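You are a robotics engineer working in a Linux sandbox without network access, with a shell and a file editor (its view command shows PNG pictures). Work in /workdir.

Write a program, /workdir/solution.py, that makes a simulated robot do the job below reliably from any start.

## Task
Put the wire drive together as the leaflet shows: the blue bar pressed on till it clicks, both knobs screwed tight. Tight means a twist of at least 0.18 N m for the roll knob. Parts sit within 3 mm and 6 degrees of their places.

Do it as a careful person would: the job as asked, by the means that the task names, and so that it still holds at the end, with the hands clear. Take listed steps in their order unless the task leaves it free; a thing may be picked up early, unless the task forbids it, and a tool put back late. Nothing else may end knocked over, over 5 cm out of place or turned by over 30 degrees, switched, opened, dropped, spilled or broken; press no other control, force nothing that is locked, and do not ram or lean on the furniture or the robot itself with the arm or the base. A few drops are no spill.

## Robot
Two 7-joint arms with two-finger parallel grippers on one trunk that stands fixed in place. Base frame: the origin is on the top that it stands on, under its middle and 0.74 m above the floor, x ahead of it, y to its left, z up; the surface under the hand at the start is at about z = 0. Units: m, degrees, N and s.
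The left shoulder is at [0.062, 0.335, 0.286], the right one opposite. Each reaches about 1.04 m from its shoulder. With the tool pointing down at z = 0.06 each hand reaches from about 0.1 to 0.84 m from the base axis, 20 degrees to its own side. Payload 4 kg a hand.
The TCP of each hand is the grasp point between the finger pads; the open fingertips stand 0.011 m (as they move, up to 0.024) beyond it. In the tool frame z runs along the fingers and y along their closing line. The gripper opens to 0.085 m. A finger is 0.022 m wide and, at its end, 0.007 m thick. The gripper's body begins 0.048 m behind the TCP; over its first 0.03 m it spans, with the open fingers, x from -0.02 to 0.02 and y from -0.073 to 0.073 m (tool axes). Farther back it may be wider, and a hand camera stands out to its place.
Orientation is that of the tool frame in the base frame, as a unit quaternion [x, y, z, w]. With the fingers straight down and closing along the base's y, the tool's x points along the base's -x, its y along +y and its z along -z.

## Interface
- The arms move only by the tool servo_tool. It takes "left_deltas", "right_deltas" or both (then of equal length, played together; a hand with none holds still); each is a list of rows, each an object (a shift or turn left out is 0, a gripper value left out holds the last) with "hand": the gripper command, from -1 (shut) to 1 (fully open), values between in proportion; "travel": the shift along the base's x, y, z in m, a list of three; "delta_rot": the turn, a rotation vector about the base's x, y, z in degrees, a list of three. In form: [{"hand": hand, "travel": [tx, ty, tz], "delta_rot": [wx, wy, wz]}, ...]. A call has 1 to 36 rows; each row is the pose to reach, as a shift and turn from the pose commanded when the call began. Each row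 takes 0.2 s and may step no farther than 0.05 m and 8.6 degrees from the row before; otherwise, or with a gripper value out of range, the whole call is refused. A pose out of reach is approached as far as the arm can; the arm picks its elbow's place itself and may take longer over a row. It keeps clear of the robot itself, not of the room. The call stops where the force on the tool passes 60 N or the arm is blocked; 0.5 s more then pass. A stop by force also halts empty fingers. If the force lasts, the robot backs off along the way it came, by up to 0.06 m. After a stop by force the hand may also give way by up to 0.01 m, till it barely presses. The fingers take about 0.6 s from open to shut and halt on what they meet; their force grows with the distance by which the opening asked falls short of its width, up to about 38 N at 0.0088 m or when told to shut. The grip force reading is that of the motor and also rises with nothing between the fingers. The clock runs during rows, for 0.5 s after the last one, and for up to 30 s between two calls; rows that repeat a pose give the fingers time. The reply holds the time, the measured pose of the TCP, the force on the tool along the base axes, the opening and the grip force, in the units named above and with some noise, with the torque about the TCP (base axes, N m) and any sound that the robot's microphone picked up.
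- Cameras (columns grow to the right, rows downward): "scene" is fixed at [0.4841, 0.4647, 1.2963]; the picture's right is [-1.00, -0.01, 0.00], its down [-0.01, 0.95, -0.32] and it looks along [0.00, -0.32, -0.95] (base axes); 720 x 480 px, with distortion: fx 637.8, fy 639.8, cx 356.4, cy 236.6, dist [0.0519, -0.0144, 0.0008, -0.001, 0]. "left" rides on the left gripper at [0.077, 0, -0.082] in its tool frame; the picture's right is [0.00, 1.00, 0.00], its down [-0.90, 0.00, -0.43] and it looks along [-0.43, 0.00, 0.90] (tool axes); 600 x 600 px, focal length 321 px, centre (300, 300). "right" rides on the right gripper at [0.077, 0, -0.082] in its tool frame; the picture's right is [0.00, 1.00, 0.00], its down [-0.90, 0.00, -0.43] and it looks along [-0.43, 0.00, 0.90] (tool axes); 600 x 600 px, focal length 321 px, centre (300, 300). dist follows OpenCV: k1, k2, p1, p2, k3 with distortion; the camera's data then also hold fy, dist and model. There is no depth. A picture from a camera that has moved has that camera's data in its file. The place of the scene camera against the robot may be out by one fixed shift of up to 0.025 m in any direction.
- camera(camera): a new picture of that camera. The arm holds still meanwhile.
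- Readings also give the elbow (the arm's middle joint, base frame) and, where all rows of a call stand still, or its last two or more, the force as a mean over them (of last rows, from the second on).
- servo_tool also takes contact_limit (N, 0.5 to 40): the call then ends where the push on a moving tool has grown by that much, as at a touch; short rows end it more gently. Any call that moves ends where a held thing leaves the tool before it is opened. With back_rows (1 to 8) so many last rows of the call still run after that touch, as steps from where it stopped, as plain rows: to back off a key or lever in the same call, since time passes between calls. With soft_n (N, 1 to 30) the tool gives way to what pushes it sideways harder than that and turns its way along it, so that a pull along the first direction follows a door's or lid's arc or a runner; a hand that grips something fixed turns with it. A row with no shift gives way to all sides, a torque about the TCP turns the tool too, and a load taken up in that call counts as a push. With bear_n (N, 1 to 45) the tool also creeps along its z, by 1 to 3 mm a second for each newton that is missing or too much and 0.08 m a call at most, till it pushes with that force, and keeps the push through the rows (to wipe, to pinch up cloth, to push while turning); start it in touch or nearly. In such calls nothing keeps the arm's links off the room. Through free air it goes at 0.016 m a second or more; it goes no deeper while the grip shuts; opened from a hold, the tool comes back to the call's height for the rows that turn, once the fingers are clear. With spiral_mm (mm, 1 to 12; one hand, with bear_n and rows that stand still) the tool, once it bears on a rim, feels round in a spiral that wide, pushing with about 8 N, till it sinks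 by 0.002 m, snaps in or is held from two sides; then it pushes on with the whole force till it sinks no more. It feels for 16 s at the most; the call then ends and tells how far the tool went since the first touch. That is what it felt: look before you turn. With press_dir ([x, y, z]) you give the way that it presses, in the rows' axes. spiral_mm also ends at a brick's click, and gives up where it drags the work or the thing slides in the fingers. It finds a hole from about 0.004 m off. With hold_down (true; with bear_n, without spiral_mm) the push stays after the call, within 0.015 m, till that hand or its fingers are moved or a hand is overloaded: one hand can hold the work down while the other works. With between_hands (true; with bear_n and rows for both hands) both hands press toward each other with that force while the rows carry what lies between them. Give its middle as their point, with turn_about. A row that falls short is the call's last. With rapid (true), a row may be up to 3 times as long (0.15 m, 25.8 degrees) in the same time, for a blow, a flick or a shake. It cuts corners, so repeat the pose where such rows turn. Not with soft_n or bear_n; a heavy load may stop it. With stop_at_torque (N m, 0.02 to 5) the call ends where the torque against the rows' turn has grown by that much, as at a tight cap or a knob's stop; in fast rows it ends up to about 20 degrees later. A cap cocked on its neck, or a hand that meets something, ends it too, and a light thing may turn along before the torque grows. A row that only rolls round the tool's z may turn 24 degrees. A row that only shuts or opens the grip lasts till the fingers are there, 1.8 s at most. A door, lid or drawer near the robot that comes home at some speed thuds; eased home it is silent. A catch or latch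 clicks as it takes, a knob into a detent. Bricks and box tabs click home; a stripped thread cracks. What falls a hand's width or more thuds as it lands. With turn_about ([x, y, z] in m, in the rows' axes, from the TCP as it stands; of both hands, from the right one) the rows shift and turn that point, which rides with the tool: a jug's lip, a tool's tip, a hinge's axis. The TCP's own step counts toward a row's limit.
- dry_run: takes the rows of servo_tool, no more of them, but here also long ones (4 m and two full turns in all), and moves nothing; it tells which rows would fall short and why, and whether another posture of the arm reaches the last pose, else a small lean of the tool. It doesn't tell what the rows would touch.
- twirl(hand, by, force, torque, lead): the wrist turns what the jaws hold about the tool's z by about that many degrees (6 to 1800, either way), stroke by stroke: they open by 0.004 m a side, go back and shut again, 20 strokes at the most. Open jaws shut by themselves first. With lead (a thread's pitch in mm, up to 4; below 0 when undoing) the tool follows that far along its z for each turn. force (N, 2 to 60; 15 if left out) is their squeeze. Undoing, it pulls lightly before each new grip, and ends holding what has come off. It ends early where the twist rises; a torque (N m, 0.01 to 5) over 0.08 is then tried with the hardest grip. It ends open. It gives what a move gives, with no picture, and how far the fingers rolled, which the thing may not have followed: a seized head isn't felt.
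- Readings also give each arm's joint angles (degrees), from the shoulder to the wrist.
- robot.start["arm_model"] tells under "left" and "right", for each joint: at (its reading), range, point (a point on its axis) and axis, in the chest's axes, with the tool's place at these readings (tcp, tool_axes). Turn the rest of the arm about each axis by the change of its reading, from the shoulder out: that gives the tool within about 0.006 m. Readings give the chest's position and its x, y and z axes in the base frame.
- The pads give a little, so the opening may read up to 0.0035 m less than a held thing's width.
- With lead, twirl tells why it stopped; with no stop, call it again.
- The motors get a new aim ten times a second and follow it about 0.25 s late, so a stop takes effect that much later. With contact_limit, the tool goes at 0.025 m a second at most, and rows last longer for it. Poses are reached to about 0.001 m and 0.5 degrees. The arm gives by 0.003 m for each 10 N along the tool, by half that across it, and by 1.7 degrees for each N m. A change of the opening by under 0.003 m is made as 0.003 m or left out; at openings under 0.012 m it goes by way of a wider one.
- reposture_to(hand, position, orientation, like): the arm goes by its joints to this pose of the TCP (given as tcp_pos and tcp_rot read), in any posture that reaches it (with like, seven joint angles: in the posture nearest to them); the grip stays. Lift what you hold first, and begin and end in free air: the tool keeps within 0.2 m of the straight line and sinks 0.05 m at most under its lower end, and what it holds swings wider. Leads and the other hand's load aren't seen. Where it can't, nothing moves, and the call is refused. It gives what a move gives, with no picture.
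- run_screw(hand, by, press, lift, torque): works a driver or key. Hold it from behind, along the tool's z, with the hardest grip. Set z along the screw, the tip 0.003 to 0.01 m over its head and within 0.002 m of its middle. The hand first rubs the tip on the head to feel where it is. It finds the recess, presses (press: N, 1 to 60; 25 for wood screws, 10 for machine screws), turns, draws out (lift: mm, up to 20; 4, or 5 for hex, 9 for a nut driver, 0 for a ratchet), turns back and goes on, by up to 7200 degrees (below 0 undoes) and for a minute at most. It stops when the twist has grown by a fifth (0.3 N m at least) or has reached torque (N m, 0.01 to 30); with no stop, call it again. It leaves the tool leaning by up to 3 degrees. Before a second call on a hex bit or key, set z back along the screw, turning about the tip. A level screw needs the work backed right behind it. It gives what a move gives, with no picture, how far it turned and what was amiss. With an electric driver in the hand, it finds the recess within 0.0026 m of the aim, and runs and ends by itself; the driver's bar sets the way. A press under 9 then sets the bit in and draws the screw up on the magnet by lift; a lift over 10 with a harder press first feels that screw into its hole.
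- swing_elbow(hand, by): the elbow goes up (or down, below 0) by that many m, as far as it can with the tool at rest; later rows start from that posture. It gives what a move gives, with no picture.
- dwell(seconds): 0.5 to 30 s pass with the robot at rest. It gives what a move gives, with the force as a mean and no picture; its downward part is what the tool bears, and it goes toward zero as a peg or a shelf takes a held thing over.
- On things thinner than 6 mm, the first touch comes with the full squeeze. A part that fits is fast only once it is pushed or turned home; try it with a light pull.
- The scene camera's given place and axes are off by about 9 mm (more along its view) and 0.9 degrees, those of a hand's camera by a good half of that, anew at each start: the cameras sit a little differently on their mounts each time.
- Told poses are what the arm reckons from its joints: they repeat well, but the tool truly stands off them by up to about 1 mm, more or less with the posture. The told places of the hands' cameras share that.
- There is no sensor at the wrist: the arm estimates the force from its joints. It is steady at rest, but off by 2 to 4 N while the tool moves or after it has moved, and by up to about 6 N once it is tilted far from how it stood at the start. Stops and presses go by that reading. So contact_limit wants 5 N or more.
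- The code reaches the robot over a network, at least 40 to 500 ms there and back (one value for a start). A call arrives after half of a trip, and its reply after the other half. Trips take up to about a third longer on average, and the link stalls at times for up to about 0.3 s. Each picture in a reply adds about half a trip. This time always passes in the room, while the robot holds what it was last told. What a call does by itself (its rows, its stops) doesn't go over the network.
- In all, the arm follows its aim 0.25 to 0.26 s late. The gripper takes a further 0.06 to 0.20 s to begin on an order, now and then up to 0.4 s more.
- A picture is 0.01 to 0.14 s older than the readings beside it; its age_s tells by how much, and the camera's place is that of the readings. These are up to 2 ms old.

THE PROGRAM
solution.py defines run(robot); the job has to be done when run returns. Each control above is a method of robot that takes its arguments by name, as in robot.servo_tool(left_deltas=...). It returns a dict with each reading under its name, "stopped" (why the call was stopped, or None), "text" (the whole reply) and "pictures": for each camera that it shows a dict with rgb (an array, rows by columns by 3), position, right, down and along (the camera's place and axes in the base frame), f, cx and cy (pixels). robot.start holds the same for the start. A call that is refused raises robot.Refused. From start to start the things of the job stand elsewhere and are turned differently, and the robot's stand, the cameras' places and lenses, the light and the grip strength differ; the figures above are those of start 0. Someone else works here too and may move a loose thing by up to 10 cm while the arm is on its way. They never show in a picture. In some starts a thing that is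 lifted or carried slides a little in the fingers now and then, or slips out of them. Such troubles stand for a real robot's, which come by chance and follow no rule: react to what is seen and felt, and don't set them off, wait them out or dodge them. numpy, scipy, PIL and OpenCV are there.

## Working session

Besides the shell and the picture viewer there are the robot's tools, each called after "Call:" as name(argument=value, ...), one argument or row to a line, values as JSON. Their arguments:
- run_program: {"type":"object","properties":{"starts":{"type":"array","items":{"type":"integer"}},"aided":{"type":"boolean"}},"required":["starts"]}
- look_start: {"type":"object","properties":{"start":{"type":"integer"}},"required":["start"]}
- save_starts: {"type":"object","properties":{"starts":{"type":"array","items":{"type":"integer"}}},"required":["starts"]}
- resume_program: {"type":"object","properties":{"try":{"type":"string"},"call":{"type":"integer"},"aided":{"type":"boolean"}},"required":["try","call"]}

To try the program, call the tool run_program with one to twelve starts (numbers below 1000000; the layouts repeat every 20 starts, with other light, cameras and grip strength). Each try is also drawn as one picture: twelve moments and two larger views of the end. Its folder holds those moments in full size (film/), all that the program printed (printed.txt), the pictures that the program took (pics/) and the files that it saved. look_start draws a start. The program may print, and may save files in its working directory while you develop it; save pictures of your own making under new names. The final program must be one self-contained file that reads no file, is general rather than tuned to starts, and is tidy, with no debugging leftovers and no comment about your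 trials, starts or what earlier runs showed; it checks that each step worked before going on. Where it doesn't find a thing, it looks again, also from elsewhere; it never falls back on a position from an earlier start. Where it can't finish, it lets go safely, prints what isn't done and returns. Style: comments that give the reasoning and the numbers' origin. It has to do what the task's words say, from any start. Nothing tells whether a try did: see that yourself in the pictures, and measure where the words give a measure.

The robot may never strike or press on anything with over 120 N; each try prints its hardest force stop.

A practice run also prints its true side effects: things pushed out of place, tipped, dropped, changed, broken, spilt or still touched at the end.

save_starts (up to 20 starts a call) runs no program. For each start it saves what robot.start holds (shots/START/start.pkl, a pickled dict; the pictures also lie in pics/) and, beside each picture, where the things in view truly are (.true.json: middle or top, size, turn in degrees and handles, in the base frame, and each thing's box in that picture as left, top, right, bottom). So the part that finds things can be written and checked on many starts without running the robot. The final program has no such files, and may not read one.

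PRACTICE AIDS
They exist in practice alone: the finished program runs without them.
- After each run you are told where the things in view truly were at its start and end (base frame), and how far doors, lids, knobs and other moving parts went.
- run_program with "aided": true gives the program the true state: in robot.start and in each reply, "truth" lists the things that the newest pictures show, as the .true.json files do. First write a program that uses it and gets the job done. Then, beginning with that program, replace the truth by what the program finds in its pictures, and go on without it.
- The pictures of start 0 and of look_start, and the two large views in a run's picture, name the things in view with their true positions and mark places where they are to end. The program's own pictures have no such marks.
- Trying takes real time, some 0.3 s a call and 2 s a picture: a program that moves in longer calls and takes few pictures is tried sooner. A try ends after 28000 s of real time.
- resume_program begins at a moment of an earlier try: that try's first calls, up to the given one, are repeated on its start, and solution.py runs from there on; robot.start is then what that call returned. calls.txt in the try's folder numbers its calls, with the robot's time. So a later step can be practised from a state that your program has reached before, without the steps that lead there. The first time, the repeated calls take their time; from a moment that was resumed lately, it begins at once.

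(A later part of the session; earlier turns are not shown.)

View /workdir/pics/t.png

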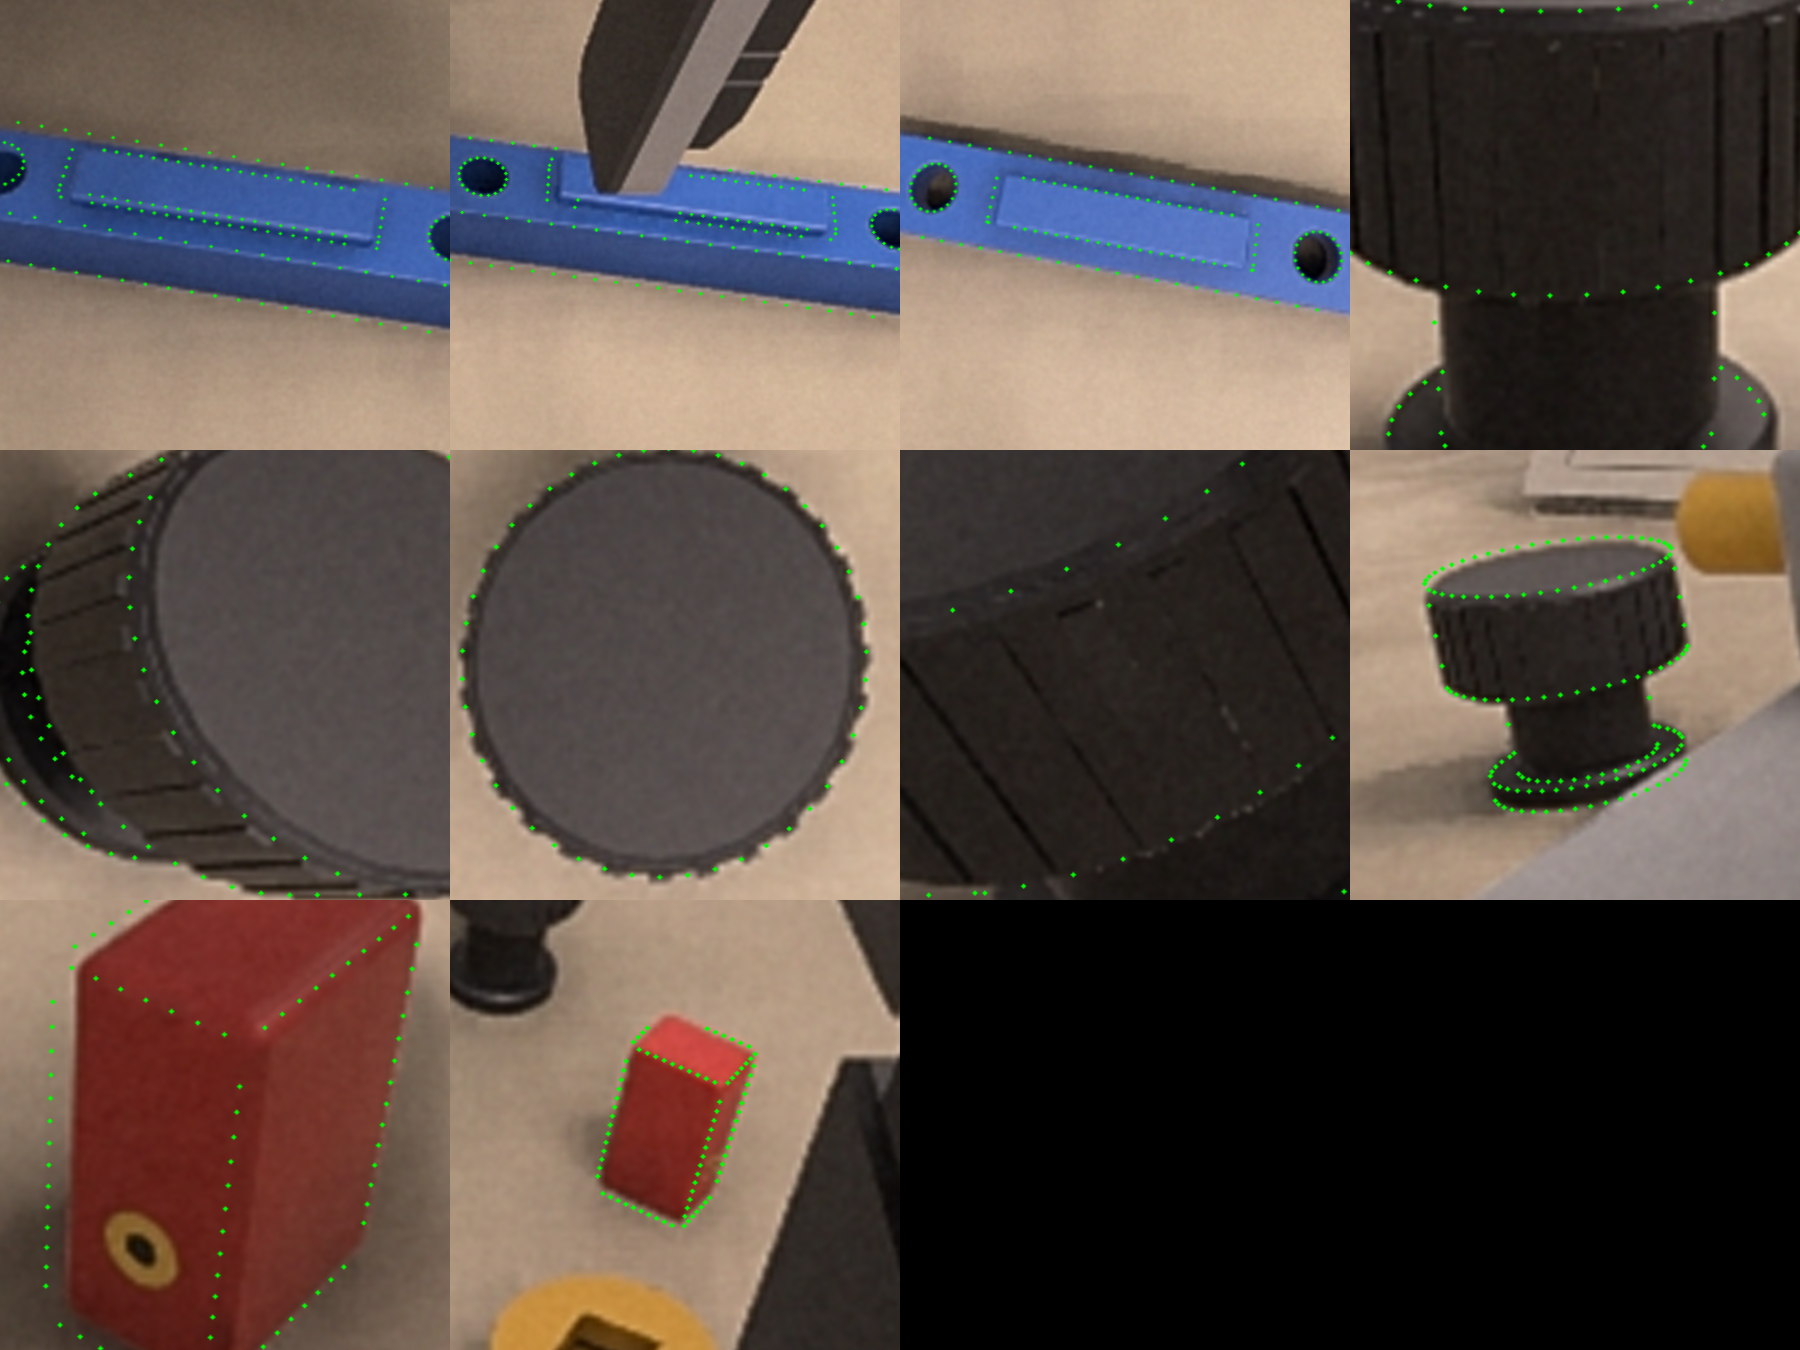

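```bash
cd /workdir; ls; ls src dev runs; cat src/a_geometry.py
```

```text
dev
pics
runs
shots
solution.py
src
start0
dev:
ba0.py
data.py
fit0.py
head0.py
head1.py
head2.py
kin.py
lib.py
mont.py
t_base.py
t_cal.py
t_col.py
t_dim.py
t_hand.py
t_leaf.py
t_leaf2.py
t_ov.py
t_spot.py
t_survey.py

runs:
002_start4
003_start0
004_start0
005_start0
006_start0
007_start0
008_start0
009_start0
010_start0
011_start0
012_start0
013_start0
013_start1
013_start2
013_start3
013_start4
013_start5
013_start6
013_start7
013_start8
013_start9
014_start10
014_start11
014_start12
014_start13
014_start14
014_start15
014_start16
014_start17
014_start18
014_start19

src:
a_geometry.py
b_vision.py
"""Put the wire drive together as its leaflet shows.

Both hand cameras survey the table for the leaflet and the drive's housing. The hand on the
leaflet's open side then does the work and the other one is parked. Its camera is calibrated
on the housing, and every part is measured on the table, again in the fingers, and once more
in its place. Parts that lie too far out, too close to something, or on their side are first
stood on a free spot.

Lengths are in mm and angles in degrees; only the calls to the robot use metres. A pose is a
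4 x 4 matrix. Sizes of things and of the hand were measured in hand-camera pictures.
"""
import itertools
from collections import namedtuple

import cv2
import numpy as np
from numpy.linalg import inv, norm
from scipy.optimize import least_squares
from scipy.spatial.transform import Rotation

UP = np.array([0.0, 0.0, 1.0])


class Setback(Exception):
    """One attempt failed; the step may be tried again."""


class Unfinished(Exception):
    """The job cannot be finished."""


# ---------------------------------------------------------------------------- geometry

def shift(x=0.0, y=0.0, z=0.0):
    pose = np.eye(4)
    pose[:3, 3] = x, y, z
    return pose


def turn(x=0.0, y=0.0, z=0.0):
    """The turn given by a rotation vector."""
    pose = np.eye(4)
    pose[:3, :3] = Rotation.from_rotvec([x, y, z], degrees=True).as_matrix()
    return pose


def nudge(values):
    return shift(*values[:3]) @ turn(*values[3:6])


def turn_of(pose):
    return Rotation.from_matrix(pose[:3, :3]).as_rotvec(degrees=True)


def yaw_of(pose):
    return np.degrees(np.arctan2(pose[1, 0], pose[0, 0]))


def apply(pose, points):
    return points @ pose[:3, :3].T + pose[:3, 3]


def unit(vector):
    return vector / np.maximum(norm(vector, axis=-1, keepdims=True), 1e-9)


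def angle_between(a, b):
    return np.degrees(np.arctan2(norm(np.cross(a, b)), a @ b))


def apart(a, b):
    """Distance between the origins of two poses."""
    return norm(a[:3, 3] - b[:3, 3])


def circle(count):
    angles = np.linspace(0, 2 * np.pi, count, endpoint=False)
    return np.c_[np.cos(angles), np.sin(angles), np.zeros(count)]


class Solid:
    """A box, or a drum round its own z axis."""

    def __init__(self, pose, half, is_round=False):
        self.pose, self.half, self.is_round = pose, np.array(half, float), is_round

    def moved(self, pose):
        return Solid(pose @ self.pose, self.half, self.is_round)

    def grown(self, margin):
        return Solid(self.pose, self.half + margin, self.is_round)

    def local(self, points):
        return (points - self.pose[:3, 3]) @ self.pose[:3, :3]

    def distance(self, points):
        """Distance of points from the surface, negative inside."""
        local = self.local(points)
        over = np.abs(local) - self.half
        if self.is_round:
            over = np.c_[np.hypot(local[:, 0], local[:, 1]) - self.half[0], over[:, 2]]
        return norm(np.maximum(over, 0), axis=1) + np.minimum(over.max(1), 0)

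    def hides(self, points, eye):
        """Which lines of sight from the eye to the points pass through the solid."""
        start = self.local(eye)
        way = self.local(points) - start + 1e-9
        low, high = (-self.half - start) / way, (self.half - start) / way
        enter, leave = np.minimum(low, high), np.maximum(low, high)
        if self.is_round:
            square = (way[:, :2] ** 2).sum(1)
            middle = -(way[:, :2] @ start[:2]) / square
            outside = (start[:2] @ start[:2] - self.half[0] ** 2) / square
            chord = np.sqrt(np.maximum(middle ** 2 - outside, 0))
            enter[:, :2], leave[:, :2] = (middle - chord)[:, None], (middle + chord)[:, None]
        enter, leave = enter.max(1), leave.min(1)
        return (enter < leave) & (enter < 1) & (leave > 0)

    def corners(self):
        if self.is_round:
            signs = np.vstack([circle(24) + UP, circle(24) - UP])
        else:
            signs = np.array(list(itertools.product((-1, 1), repeat=3)))
        return apply(self.pose, signs * self.half)

    def skin(self, step):
        """Points on the surface, no more than about `step` apart."""
        ticks = [np.linspace(-1, 1, int(np.ceil(2 * half / step)) + 1) for half in self.half]
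        grid = np.stack(np.meshgrid(*ticks), -1).reshape(-1, 3)
        grid = grid[np.abs(grid).max(1) == 1]
        if self.is_round:
            grid[:, :2] = unit(grid[:, :2]) * np.abs(grid[:, :2]).max(1, keepdims=True)
        return apply(self.pose, grid * self.half)

    def rims(self):
        """Points along the edges, the edges' directions and the two faces' normals (own axes)."""
        if self.is_round:
            out = np.tile(circle(int(3 * self.half[0]) + 8), (2, 1))
            ends = np.repeat([UP, -UP], len(out) // 2, axis=0)
            return (out + ends) * self.half, np.cross(UP, out), out, ends
        rows = []
        for axis, one, two in itertools.product(range(3), (-1, 1), (-1, 1)):
            along, first, second = np.roll(np.eye(3), -axis, axis=0) * [[1], [one], [two]]
            for share in np.linspace(-0.8, 0.8, int(min(self.half[axis], 20)) + 1):
                rows.append([(share * along + first + second) * self.half, along, first, second])
        return np.array(rows).transpose(1, 0, 2)

    def edges(self, eye, creases):
        """Points and directions of the outline, and of the creases between two seen faces."""
        eye = self.local(eye)
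        points, along, first, second = self.rims()
        sight = unit(eye - points)
        one, two = (first * sight).sum(1), (second * sight).sum(1)
        # A face seen nearly edge-on puts its crease too close to the outline to tell apart.
        shown = (one * two < 0) | (creases & (np.minimum(one, two) > 0.2))
        points, along = points[shown], along[shown]
        if self.is_round and np.hypot(*eye[:2]) > 2 * self.half[0] and self.half[2] > 3:
            share = self.half[0] / np.hypot(*eye[:2])
            toward = unit(eye * [1, 1, 0])
            for side, level in itertools.product((-1, 1), (-0.6, 0, 0.6)):
                out = share * toward + side * np.sqrt(1 - share ** 2) * np.cross(UP, toward)
                points = np.vstack([points, (out + level * UP) * self.half])
                along = np.vstack([along, UP])
        return apply(self.pose, points), along @ self.pose[:3, :3].T

    def mouth(self):
        """Points and directions of the upper rim, for a solid that stands for a hole."""
        points, along, first, second = self.rims()
        upper = (first + second)[:, 2] > 0
        return apply(self.pose, points[upper]), along[upper] @ self.pose[:3, :3].T


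def box(x0, x1, y0, y1, z0, z1):
    low, high = np.minimum([x0, y0, z0], [x1, y1, z1]), np.maximum([x0, y0, z0], [x1, y1, z1])
    return Solid(shift(*(low + high) / 2), (high - low) / 2)


def block(length, width, z0, z1, x=0.0, y=0.0):
    return box(x - length / 2, x + length / 2, y - width / 2, y + width / 2, z0, z1)


def drum(radius, z0, z1, x=0.0, y=0.0):
    return Solid(shift(x, y, (z0 + z1) / 2), (radius, radius, (z1 - z0) / 2), True)


def rod(radius, start, end):
    way = np.subtract(end, start)
    axis = unit(np.cross(UP, way)) * angle_between(UP, way)
    pose = shift(*np.add(start, end) / 2) @ turn(*axis)
    return Solid(pose, (radius, radius, norm(way) / 2), True)


def placed(solids, pose, margin=0.0):
    return [solid.moved(pose).grown(margin) for solid in solids]


def hidden_by(solids, points, eye):
    hidden = np.zeros(len(points), bool)
    for solid in solids:
        hidden |= solid.hides(points, eye)
    return hidden


# ---------------------------------------------------------------------------- the things

class Shape:
    """Solids, the holes in their tops, and which of them show as edges in a picture."""

    def __init__(self, solids, holes=(), traced=None):
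        self.solids, self.holes, self.traced = solids, holes, traced

    def edges(self, eye):
        pieces = [solid.edges(eye, creases=not self.traced) for solid in self.traced or self.solids]
        pieces += [hole.mouth() for hole in self.holes]
        points, along = (np.vstack(column) for column in zip(*pieces))
        shown = ~hidden_by([solid.grown(-0.3) for solid in self.solids], points, eye)
        return points[shown], along[shown]


# The housing's frame: origin on the table under the guide's socket, x along the wire, y away
# from the motor. Its place is measured on the four black collars and the socket's mouth.
SHAFTS, PINS = [(34, 19.1), (-34, 19.1)], [(34, -15.5), (-34, -15.5)]
PIN_TOP = 80.5
COLLARS = ([drum(11.9, 58, 61, *at) for at in SHAFTS] + [drum(8.9, 58, 61, *at) for at in PINS])
HOUSING = Shape(
    [box(-76, 76, -44, 47, 0, 58), block(196, 26, 0, 6), block(25, 18.5, 58, 62.2),
     rod(21, (-25, -125, 28), (-25, -40, 28)), *COLLARS]
    + [solid for at in SHAFTS for solid in (block(12.6, 12.6, 61, 71, *at), drum(4, 71, PIN_TOP, *at))]
    + [solid for at in PINS for solid in (drum(5.6, 61, 73.5, *at), drum(3.4, 73.5, PIN_TOP, *at))]
    + [solid for side in (-1, 1) for solid in (block(14, 14, 58, 73, 69 * side),
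                                               rod(3, (52 * side, 0, 67), (85 * side, 0, 67)))],
    holes=[block(19.2, 13.1, 58, 62.2)], traced=COLLARS)

# The leaflet is an A3 board, 265 high, that leans back by 30 degrees on a foot. Its frame:
# origin in the middle of the board's lower edge, x along that edge, y to the back.
LEAFLET_LENGTH, LEAFLET_LEAN = 420, 30


def leaflet_solids(length):
    return [box(-length / 2, length / 2, 0, 6, 0, 306).moved(turn(x=-LEAFLET_LEAN)),
            box(-length / 2, length / 2, 0, 195, 0, 4)]


# The robot's own post with its clamp and pole, and the feet of the arms.
STAND = [drum(52, 0, 72), box(-75, 66, -33, 33, 70, 97), drum(45, 97, 400, -55),
         drum(50, 0, 300, 60, 335), drum(50, 0, 300, 60, -335)]

# How a part is held when it is put in its place: the tool's yaw on the housing, the width
# between the pads, and the fingertips' middle from the middle of the part's underside.
Hold = namedtuple('Hold', 'yaw width tips')


class Kind(Shape):
    """A kind of part. Its frame has its origin in the middle of the part, z up."""

    def __init__(self, name, solids, holes, period, seats, holds, topples, two_sided=False):
        self.height = max(solid.corners()[:, 2].max() for solid in solids)
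        centred = shift(z=-self.height / 2)
        super().__init__(placed(solids, centred), placed(holes, centred))
        self.name, self.holds, self.two_sided = name, holds, two_sided
        self.period = period  # it looks and fits the same after this turn; 0 if it is round
        self.seats = [shift(x, y, z + self.height / 2) for x, y, z in seats]
        self.corners = np.vstack([solid.corners() for solid in self.solids])
        self.rests = [self.resting(pose) for pose in [np.eye(4), *topples]]

    def resting(self, pose):
        """The same pose, raised or lowered till the part touches the table."""
        return shift(z=-apply(pose, self.corners)[:, 2].min()) @ pose


# The holds keep the fingers off what is already there: beside the rolls they are shifted out
# of the wire's line, and on the bar they are shifted past the guide.
GUIDE = Kind('wire guide', [block(18, 12, 0, 26)], [], 180, [(0, 0, 58)],
             [Hold(yaw, 18 if yaw % 180 else 12, (0, 0, 9)) for yaw in (0, 90, 180, 270)],
             [turn(x=90), turn(y=90)])
DRIVE = Kind('drive roll', [drum(18, 0, 12)], [block(13.9, 13.9, 0, 12)], 90,
             [(*at, 61) for at in SHAFTS], [Hold(yaw, 36, (0, 4, 3)) for yaw in (90, 270)],
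             [turn(y=90)], two_sided=True)
PRESSURE = Kind('pressure roll', [drum(15, 0, 12)], [drum(6.2, 0, 12)], 0,
                [(*at, 61) for at in PINS], [Hold(yaw, 30, (0, -5, 3)) for yaw in (90, 270)],
                [turn(y=90)], two_sided=True)
BAR = Kind('keeper bar', [block(92, 16, 0, 14), block(46, 8, 14, 16)],
           [drum(4, 0, 14, x) for x in (-34, 34)], 180, [(0, -15.5, 74)],
           [Hold(0, 16, (22, 0, 3)), Hold(180, 16, (-22, 0, 3))], [turn(x=90)])
KNOB = Kind('roll knob', [drum(11, 0, 3), drum(8, 3, 17), drum(13.5, 17, 31)], [], 0,
            [(*at, 73) for at in SHAFTS], [Hold(yaw, 27, (0, 0, 19)) for yaw in (90, 270)],
            [turn(y=86), turn(y=180)])
KINDS = [GUIDE, DRIVE, PRESSURE, BAR, KNOB]  # the leaflet's order


class Part:
    def __init__(self, kind, pose, detail=0.0):
        self.kind, self.pose = kind, pose
        self.detail = detail  # pixels per mm of the picture in which it was measured

    def solids(self, margin=0.0):
        return placed(self.kind.solids, self.pose, margin)

    def is_upright(self):
        return self.pose[2, 2] > 0.95


# ---------------------------------------------------------------------------- the hand

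DOWN = turn(y=180)  # the tool pointing down, closing along y, its camera toward -x
FULLY_OPEN = 85.0
PAD_HALF_WIDTH = 11.0


def fingertip(opening):
    """How far the fingertips stand beyond the TCP; they swing on links 57 mm long."""
    return min(np.sqrt(57.1 ** 2 - (opening / 2 - 4.9) ** 2) - 32, 24.0)


def finger_solids(opening, tip=None):
    """Pads, their backings and the knuckles, in the tool's frame."""
    tip, half = tip or fingertip(opening), opening / 2
    return [box(-x, x, side * half, side * (half + thick), tip - back, tip - front)
            for side in (-1, 1)
            for x, thick, back, front in ((PAD_HALF_WIDTH, 7.5, 38, 0), (7.5, 14.5, 46, 6.5),
                                          (19, 36, 80, 43))]


# Linkage, body, the box on its back, the camera, and the wrist's housing.
PALM = [block(42, 148, -100, -48), drum(46, -310, -80), box(-58, -30, -19, 19, -123, -82),
        box(40, 101, -17, 17, -140, -80), box(0, 86, -46, 46, -176, -139)]
```

```bash
cd /workdir; cat src/b_vision.py
```

```text
# ---------------------------------------------------------------------------- pictures

class View:
    """A picture of a hand camera, with the pose and opening of that hand."""

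    def __init__(self, picture, arm):
        self.rgb = picture['rgb'].astype(np.float32)
        self.focal = picture['f']
        self.centre = np.array([picture['cx'], picture['cy']]) - 0.5  # pixels count from their middles
        axes = np.array([picture['right'], picture['down'], picture['along']]).T
        self.told = shift(*np.array(picture['position']) * 1000)
        self.told[:3, :3] = Rotation.from_matrix(axes).as_matrix()
        self.arm, self.tool, self.opening = arm, arm.pose, arm.opening

    @property
    def pose(self):
        return self.told @ self.arm.mount

    @property
    def eye(self):
        return self.pose[:3, 3]

    def hand(self, margin):
        return placed(finger_solids(self.opening) + PALM[:2], self.tool, margin)

    def pixels(self, points):
        """Project points that are given in the camera's frame."""
        return points[..., :2] / np.maximum(points[..., 2:], 1) * self.focal + self.centre

    def project(self, points):
        return self.pixels(apply(inv(self.pose), points))

    def rays(self, pixels):
        flat = (pixels - self.centre) / self.focal
        return unit(np.c_[flat, np.ones(len(flat))] @ self.pose[:3, :3].T)

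    def on_level(self, pixels, z):
        """Where the pixels' rays come down to height z; very far off if they never do."""
        rays = self.rays(pixels)
        return self.eye + rays * ((z - self.eye[2]) / np.minimum(rays[:, 2], -1e-3))[:, None]

    def detail_at(self, point):
        return self.focal / norm(point - self.eye)

    def inside(self, pixels, border=0):
        return ((pixels > border) & (pixels < np.array(self.rgb.shape[1::-1]) - 1 - border)).all(-1)

    def sample(self, pixels, image=None):
        """The picture's values at a two-dimensional array of pixels."""
        return cv2.remap(self.rgb if image is None else image, pixels.astype(np.float32), None,
                         cv2.INTER_LINEAR, borderMode=cv2.BORDER_REPLICATE)

    def silhouette(self, solids):
        mask = np.zeros(self.rgb.shape[:2], np.uint8)
        for solid in solids:
            corners = np.round(self.project(solid.corners()) * 16).astype(np.int32)
            cv2.fillConvexPoly(mask, cv2.convexHull(corners), 1, shift=4)
        return mask

    def expected_edges(self, shape, in_camera, others):
        """The shape's edge points that nothing hides, with their pixels and normals there."""
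        points, along = shape.edges(inv(in_camera)[:3, 3])
        pixels = self.pixels(apply(in_camera, points))
        tangents = unit(self.pixels(apply(in_camera, points + 0.1 * along)) - pixels)
        shown = self.inside(pixels, 8)
        shown &= ~hidden_by(others + self.hand(1.0), apply(self.pose @ in_camera, points), self.eye)
        return points[shown], pixels[shown], (tangents[:, ::-1] * [-1, 1])[shown]

    def find_edges(self, pixels, normals, reach):
        """Offset and strength of the best step in colour within `reach` pixels along each normal."""
        offsets = np.arange(-reach - 2, reach + 2.01, 0.25)
        lines = pixels[:, None] + offsets[:, None] * normals[:, None]
        beside = (normals[:, ::-1] * [-1, 1])[:, None]
        profiles = sum(self.sample(lines + side * beside) for side in (-1, 0, 1)) / 3
        profiles = cv2.GaussianBlur(profiles, (9, 1), 2.0)
        steps = norm(profiles[:, 10:-6] - profiles[:, 6:-10], axis=2)
        offsets = offsets[8:-8]
        before, here, after = steps[:, :-2], steps[:, 1:-1], steps[:, 2:]
        peaks = np.where((here >= before) & (here > after), here, 0)
        rows = np.arange(len(pixels))
        best = (peaks * np.exp(-(offsets[1:-1] / reach) ** 2)).argmax(1)
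        bend = np.minimum((before - 2 * here + after)[rows, best], -1e-6)
        between = np.clip(0.5 * (before - after)[rows, best] / bend, -0.5, 0.5)
        return offsets[1:-1][best] + 0.25 * between, peaks[rows, best]


# ---------------------------------------------------------------------------- fitting shapes

FAINT_EDGE, CLEAR_EDGE = 4.0, 14.0  # grey levels per pixel; the grain stays under the first
Match = namedtuple('Match', 'view points pixels normals weights')


def match_edges(view, shape, in_camera, others, reach):
    points, pixels, normals = view.expected_edges(shape, in_camera, others)
    if len(points) < 8:
        return Match(view, points, pixels, normals, np.zeros(len(points)))
    offsets, strengths = view.find_edges(pixels, normals, reach)
    weights = np.clip((strengths - FAINT_EDGE) / (CLEAR_EDGE - FAINT_EDGE), 0, 1)
    return Match(view, points, pixels + offsets[:, None] * normals, normals, weights)


def misses(match, in_camera):
    """By how many pixels the shape's edges miss those in the picture."""
    pixels = match.view.pixels(apply(in_camera, match.points))
    return ((pixels - match.pixels) * match.normals).sum(1)


def support(match, in_camera):
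    """The share of the expected edge points that the picture bears out."""
    good = (np.abs(misses(match, in_camera)) < 1.0) & (match.weights > 0)
    return good.sum() / max(len(good), 20)


def adjust(matches, in_camera, spread, start=None):
    """The values for which in_camera(values, view) explains the matches best.

    `spread` tells how far each value may be expected to be from zero. Neighbouring edge
    points err together, so each counts as good to a pixel only; stray ones fade out.
    """
    def residuals(values):
        miss = np.concatenate([misses(m, in_camera(values, m.view)) * m.weights for m in matches])
        return np.r_[np.sign(miss) * 0.6 * np.sqrt(np.log1p((miss / 0.6) ** 2)), values / spread]

    start = np.zeros(len(spread)) if start is None else start
    return least_squares(residuals, start, x_scale=np.minimum(spread, 1.0), max_nfev=20).x


def fit_pose(views, shape, pose, spread, others=(), axes=None, start=None):
    """Refine a pose by small shifts and turns along `axes`; returns it with its support."""
    axes = np.eye(4) if axes is None else axes
    pivot = shift(*pose[:3, 3]) @ shift(*-axes[:3, 3]) @ axes
    spread = np.maximum(spread, 1e-3)

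    def in_camera(values, view):
        return inv(view.pose) @ pivot @ nudge(values) @ inv(pivot) @ pose

    values = np.zeros(6) if start is None else start
    for reach in (3.5, 2.5, 1.75):
        matches = [match_edges(view, shape, in_camera(values, view), list(others), reach)
                   for view in views]
        values = adjust(matches, in_camera, spread, values)
    borne_out = np.mean([support(match, in_camera(values, match.view)) for match in matches])
    return views[0].pose @ in_camera(values, views[0]), borne_out


def best_pose(view, shape, poses, others=()):
    """The one of many nearby poses whose edges lie best on the picture's."""
    poses = inv(view.pose) @ np.array(poses)
    points, along = shape.edges(inv(poses[len(poses) // 2])[:3, 3])
    world = apply(view.pose @ poses[len(poses) // 2], points)
    shown = ~hidden_by(list(others) + view.hand(1.0), world, view.eye)
    if shown.sum() < 8:
        return view.pose @ poses[len(poses) // 2]

    def pixels_of(some):
        return view.pixels(np.einsum('nij,pj->npi', poses[:, :3, :3], some) + poses[:, None, :3, 3])

    pixels = pixels_of(points[shown])
    normals = unit(pixels_of((points + 0.1 * along)[shown]) - pixels)[..., ::-1] * [-1, 1]
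    soft = cv2.GaussianBlur(view.rgb, (0, 0), 1.0)
    steps = norm(view.sample(pixels + normals, soft) - view.sample(pixels - normals, soft), axis=2)
    return view.pose @ poses[np.tanh(steps / (2 * CLEAR_EDGE)).mean(1).argmax()]


# ---------------------------------------------------------------------------- finding things

def find_leaflet(views):
    """The leaflet's pose and a length that surely covers it, or None.

    Its print is the only rich pattern over the table, so features matched between pictures
    of one camera lie mostly on one leaning plane.
    """
    sift, features, points = cv2.SIFT_create(contrastThreshold=0.02), [], [np.zeros((0, 3))]
    for view in views:
        spots, looks = sift.detectAndCompute(view.rgb.mean(2).astype(np.uint8), None)
        if len(spots) > 10:
            features.append((view, view.rays(np.array([spot.pt for spot in spots])), looks))
    for (one, rays_one, looks_one), (two, rays_two, looks_two) in itertools.combinations(features, 2):
        if one.arm is not two.arm:
            continue
        pairs = np.array([(a.queryIdx, a.trainIdx)
                          for a, b in cv2.BFMatcher().knnMatch(looks_one, looks_two, k=2)
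                          if a.distance < 0.8 * b.distance], int).reshape(-1, 2)
        first, second, baseline = rays_one[pairs[:, 0]], rays_two[pairs[:, 1]], two.eye - one.eye
        across = np.cross(first, second)
        depth = (np.cross(baseline, second) * across).sum(1) / ((across ** 2).sum(1) + 1e-9)
        meet = (np.abs(unit(across) @ baseline) < 4) & (norm(across, axis=1) > 0.1)
        points.append((one.eye + depth[:, None] * first)[meet & (depth > 100) & (depth < 900)])
    points = np.vstack(points)
    points = points[(points[:, 2] > 20) & (points[:, 2] < 275)]
    if len(points) < 30:
        return None
    planes = []
    for yaw in range(360):
        local = apply(turn(z=-yaw), points)
        foot = local[:, 1] - local[:, 2] * np.tan(np.radians(LEAFLET_LEAN))
        near = np.abs(foot - foot[:, None]) < 7
        on_plane = near[near.sum(1).argmax()]
        planes.append((on_plane.sum(), yaw, np.median(foot[on_plane]), local[on_plane, 0]))
    count, yaw, foot, along = max(planes, key=lambda plane: plane[0])
    first, last = np.percentile(along, [3, 97])  # stray matches lie on the plane too
    if count < 30 or not 0.6 < (last - first) / LEAFLET_LENGTH < 1.05:
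        return None
    return turn(z=yaw) @ shift((first + last) / 2, foot), 2 * LEAFLET_LENGTH - (last - first)


def find_housing(views, leaflet):
    """Likely poses of the housing, best first: a light plate with four dark collars and a dark motor."""
    cell = 3.0
    xs, ys = np.meshgrid(np.arange(0, 900, cell), np.arange(-550, 550, cell))
    level = np.stack([xs, ys, np.full_like(xs, 60)], -1)
    maps = []
    for view in views:
        pixels = view.project(level)
        blocked = hidden_by(leaflet + view.hand(0), level.reshape(-1, 3), view.eye)
        # Glints on the steel are clipped so that they do not outweigh the dark marks.
        grey = np.minimum(view.sample(pixels, cv2.GaussianBlur(view.rgb.mean(2), (0, 0), 0.8)), 150)
        maps.append((grey, view.inside(pixels) & ~blocked.reshape(xs.shape)))
    ticks = np.arange(-36, 37) * cell
    patch = np.stack([*np.meshgrid(ticks, ticks), np.zeros((len(ticks),) * 2)], -1).reshape(-1, 3)
    yaws, scores = range(0, 360, 10), []
    for yaw in yaws:
        local = apply(turn(z=-yaw), patch)
        motor = block(20, 38, -1, 1, -25, -81).distance(local) < 0
        collars = np.min([collar.distance(local + 60 * UP) for collar in COLLARS], axis=0) < -0.5
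        used = motor | (block(120, 82, -1, 1, 0, 1).distance(local) < 0)
        light = ~(motor | collars)
        pattern = unit((light - light[used].mean()) * used).reshape(len(ticks), -1)
        window, total = used.reshape(pattern.shape).astype(np.float32), 0
        for grey, seen in maps:
            sums = cv2.filter2D(grey, -1, window)
            scatter = cv2.filter2D(grey * grey, -1, window) - sums * sums / used.sum()
            likeness = cv2.filter2D(grey, -1, pattern) / np.sqrt(np.abs(scatter) + 100 * used.sum())
            # Uncalibrated cameras disagree by up to 10 mm.
            total = total + cv2.blur(cv2.dilate(np.maximum(likeness * seen, 0) ** 4, None), (5, 5))
        scores.append(total)
    scores, poses = np.array(scores), []
    for _ in range(3):
        index, row, column = np.unravel_index(scores.argmax(), scores.shape)
        poses.append(shift(xs[row, column], ys[row, column]) @ turn(z=yaws[index]))
        scores[:, np.hypot(xs - xs[row, column], ys - ys[row, column]) < 60] = 0
    return poses


def housing_in(view, guess):
    """The housing's pose as one close picture shows it, starting up to 20 mm and 8 degrees off."""
    steps = np.arange(-20, 21, 2.0)
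    pose = best_pose(view, HOUSING, [shift(x, y) @ guess @ turn(z=yaw) for yaw in range(-8, 9, 2)
                                     for x in steps for y in steps])
    return fit_pose([view], HOUSING, pose, (5, 5, 8, 0, 0, 3))


def calibrate(views, sightings):
    """The camera's true seat on the hand and the housing's pose, from several sightings.

    The housing stands on the table, at z = 0. The camera's told place is off by some
    millimetres and half a degree.
    """
    def in_camera(values, view):
        return inv(view.told @ nudge(values)) @ shift(*values[6:8]) @ rough @ turn(z=values[8])

    rough = shift(*sightings[0][:2, 3]) @ turn(z=yaw_of(sightings[0]))
    spread, values = np.array([8, 8, 8, 1, 1, 1, 20, 20, 5.0]), None
    seen = [inv(view.pose) @ pose for view, pose in zip(views, sightings)]
    for reach in (2.0, 2.5, 1.75):
        matches = [match_edges(view, HOUSING, pose, [], reach) for view, pose in zip(views, seen)]
        values = adjust(matches, in_camera, spread, values)
        seen = [in_camera(values, view) for view in views]
    supports = [support(match, pose) for match, pose in zip(matches, seen)]
    return nudge(values), shift(*values[6:8]) @ rough @ turn(z=values[8]), supports


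class Tints:
    """A picture's colours against the table's, which takes out the light's cast and shadows.

    In logarithms of colour ratios the grey and black parts are 0.2 bluer than the beige
    table, brass is 0.5 or more less blue, and the red and blue parts stand out further still.
    """

    def __init__(self, view, fixtures):
        rows, columns = view.rgb.shape[:2]
        coarse = np.stack(np.meshgrid(np.arange(0.5, columns, 2), np.arange(0.5, rows, 2)), -1)
        ground = view.on_level(coarse.reshape(-1, 2), 0)
        free = (norm(ground, axis=1) < 1100) & ~hidden_by(fixtures + view.hand(2.5), ground, view.eye)
        self.free = np.kron(free.reshape(coarse.shape[:2]), np.ones((2, 2))) > 0
        red, green, blue = np.log(cv2.GaussianBlur(view.rgb, (0, 0), 0.7) + 8).transpose(2, 0, 1)
        channels = [(red + green + blue) / 3, red - green, blue - (red + green) / 2]
        # Floor and walls are bluer than the table, so its tint is found in the yellower pixels.
        usual = np.percentile(channels[2][self.free], 25) if self.free.any() else 0
        plain = (self.free & (np.abs(channels[2] - usual) < 0.09)).astype(np.float32)
        weight = cv2.blur(plain, (121, 121)) + 1e-3
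        self.light, self.red, self.blue = (
            channel - (cv2.blur(channel * plain, (121, 121))
                       + 1e-3 * (channel * plain).sum() / max(plain.sum(), 1)) / weight
            for channel in channels)
        self.table = self.free & (np.abs(self.blue) < 0.09) & (np.abs(self.red) < 0.15) & (self.light > -1)

    def of(self, kind):
        """The pixels that may belong to such a part."""
        grey = (self.blue > 0.09) & (self.blue < 0.5) & (self.red < 0.3)
        brass = (self.blue < -0.25) & (self.red < 0.45)
        glint = (self.light > 0.2) & ~self.table
        return self.free & {GUIDE: self.red > 0.45, BAR: self.blue > 0.55, DRIVE: brass | glint,
                            KNOB: (grey & (self.light < -0.3)) | (self.light < -1),
                            PRESSURE: grey | glint}[kind]


def best_silhouette(view, kind, centre, votes):
    """The resting pose near a pixel whose silhouette gathers the most votes."""
    rests = kind.rests if view.detail_at(view.on_level(centre[None], 0)[0]) > 1.0 else kind.rests[:1]
    best = (-np.inf, None)
    for rest in rests:
        middle = view.on_level(centre[None], rest[2, 3])[0]
        half = int(view.detail_at(middle) * (2.2 * norm(kind.corners, axis=1).max() + 4))
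        corner = np.maximum(np.round(centre).astype(int) - half, 0)
        window = np.s_[corner[1]:int(centre[1]) + half, corner[0]:int(centre[0]) + half]
        is_round = kind.solids[0].is_round
        period = 1 if is_round and abs(rest[2, 2]) > 0.9 else 360 if kind is KNOB else 180
        for yaw in range(0, period, 4 if kind is BAR else 10):
            pose = shift(*middle[:2]) @ turn(z=yaw) @ rest
            stamp = view.silhouette(placed(kind.solids, pose))[window]
            left, top, width, height = cv2.boundingRect(stamp)
            if not width:
                continue
            stamp = stamp[top:top + height, left:left + width].astype(np.float32)
            _, gain, _, at = cv2.minMaxLoc(cv2.matchTemplate(votes[window], stamp, cv2.TM_CCORR))
            # Parts stand upright unless the picture is clearly better explained otherwise.
            gain *= 1.06 if rest is kind.rests[0] else 1.0
            if gain > best[0]:
                moved = view.on_level((centre + at - (left, top))[None], rest[2, 3])[0]
                best = (gain, shift(*(moved - middle)) @ pose)
    return best[1]


def spot_parts(view, tints, fixtures):
    """The loose parts that a picture shows on the table."""
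    parts, taken = [], np.zeros(tints.free.shape, bool)
    for kind in (GUIDE, BAR, DRIVE, KNOB, PRESSURE):
        mask = cv2.morphologyEx((tints.of(kind) & ~taken).astype(np.uint8), cv2.MORPH_OPEN, np.ones((2, 2)))
        for contour in cv2.findContours(mask, cv2.RETR_EXTERNAL, cv2.CHAIN_APPROX_NONE)[0]:
            blob = cv2.drawContours(np.zeros_like(mask), [contour], 0, 1, cv2.FILLED) > 0
            for _ in range(2):  # two of a kind may touch
                part = part_in_blob(view, tints, kind, blob & ~taken, taken)
                if part is None:
                    break
                taken |= view.silhouette(part.solids(1.5)) > 0
                parts.append(part)
    for part in parts:
        others = fixtures + [solid for other in parts if other is not part for solid in other.solids()]
        if part.kind is DRIVE and part.is_upright():
            part.pose = best_pose(view, DRIVE, [part.pose @ turn(z=yaw) for yaw in range(0, 90, 3)], others)
        part.pose, _ = fit_pose([view], part.kind, part.pose, (2, 2, 0, 0, 0, 6), others)
    return parts


def part_in_blob(view, tints, kind, blob, taken):
    """The part whose silhouette fills a blob and has table round it, or None."""
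    if blob.sum() < 25:
        return None
    centre = np.argwhere(blob).mean(0)[::-1]
    detail = view.detail_at(view.on_level(centre[None], kind.height / 2)[0])
    footprint = np.prod(np.ptp(kind.corners, axis=0)[:2]) * detail ** 2
    if detail < 0.4 or not 0.25 * footprint < blob.sum() < 6 * footprint:
        return None
    against = tints.table & ~blob & ~taken
    pose = best_silhouette(view, kind, centre, blob.astype(np.float32) - against)
    if pose is None:
        return None
    part = Part(kind, pose, detail)
    body = view.silhouette(part.solids()) > 0
    ring = (view.silhouette(part.solids(9)) > view.silhouette(part.solids(3))) & tints.free & ~taken
    filled, empty = (body & blob).sum(), (body & against).sum()
    if filled < 0.4 * body.sum() or empty > 0.35 * filled or (ring & against).sum() <= 0.6 * ring.sum():
        return None
    if kind is DRIVE and np.mean(tints.blue[body & blob] < -0.2) < 0.1:
        return None  # all glint and no brass
    if kind in (KNOB, PRESSURE):
        darker = np.median(tints.light[body & blob]) - np.median(tints.light[ring & against])
        if (darker < -0.42) != (kind is KNOB):
            return None
    return part
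```

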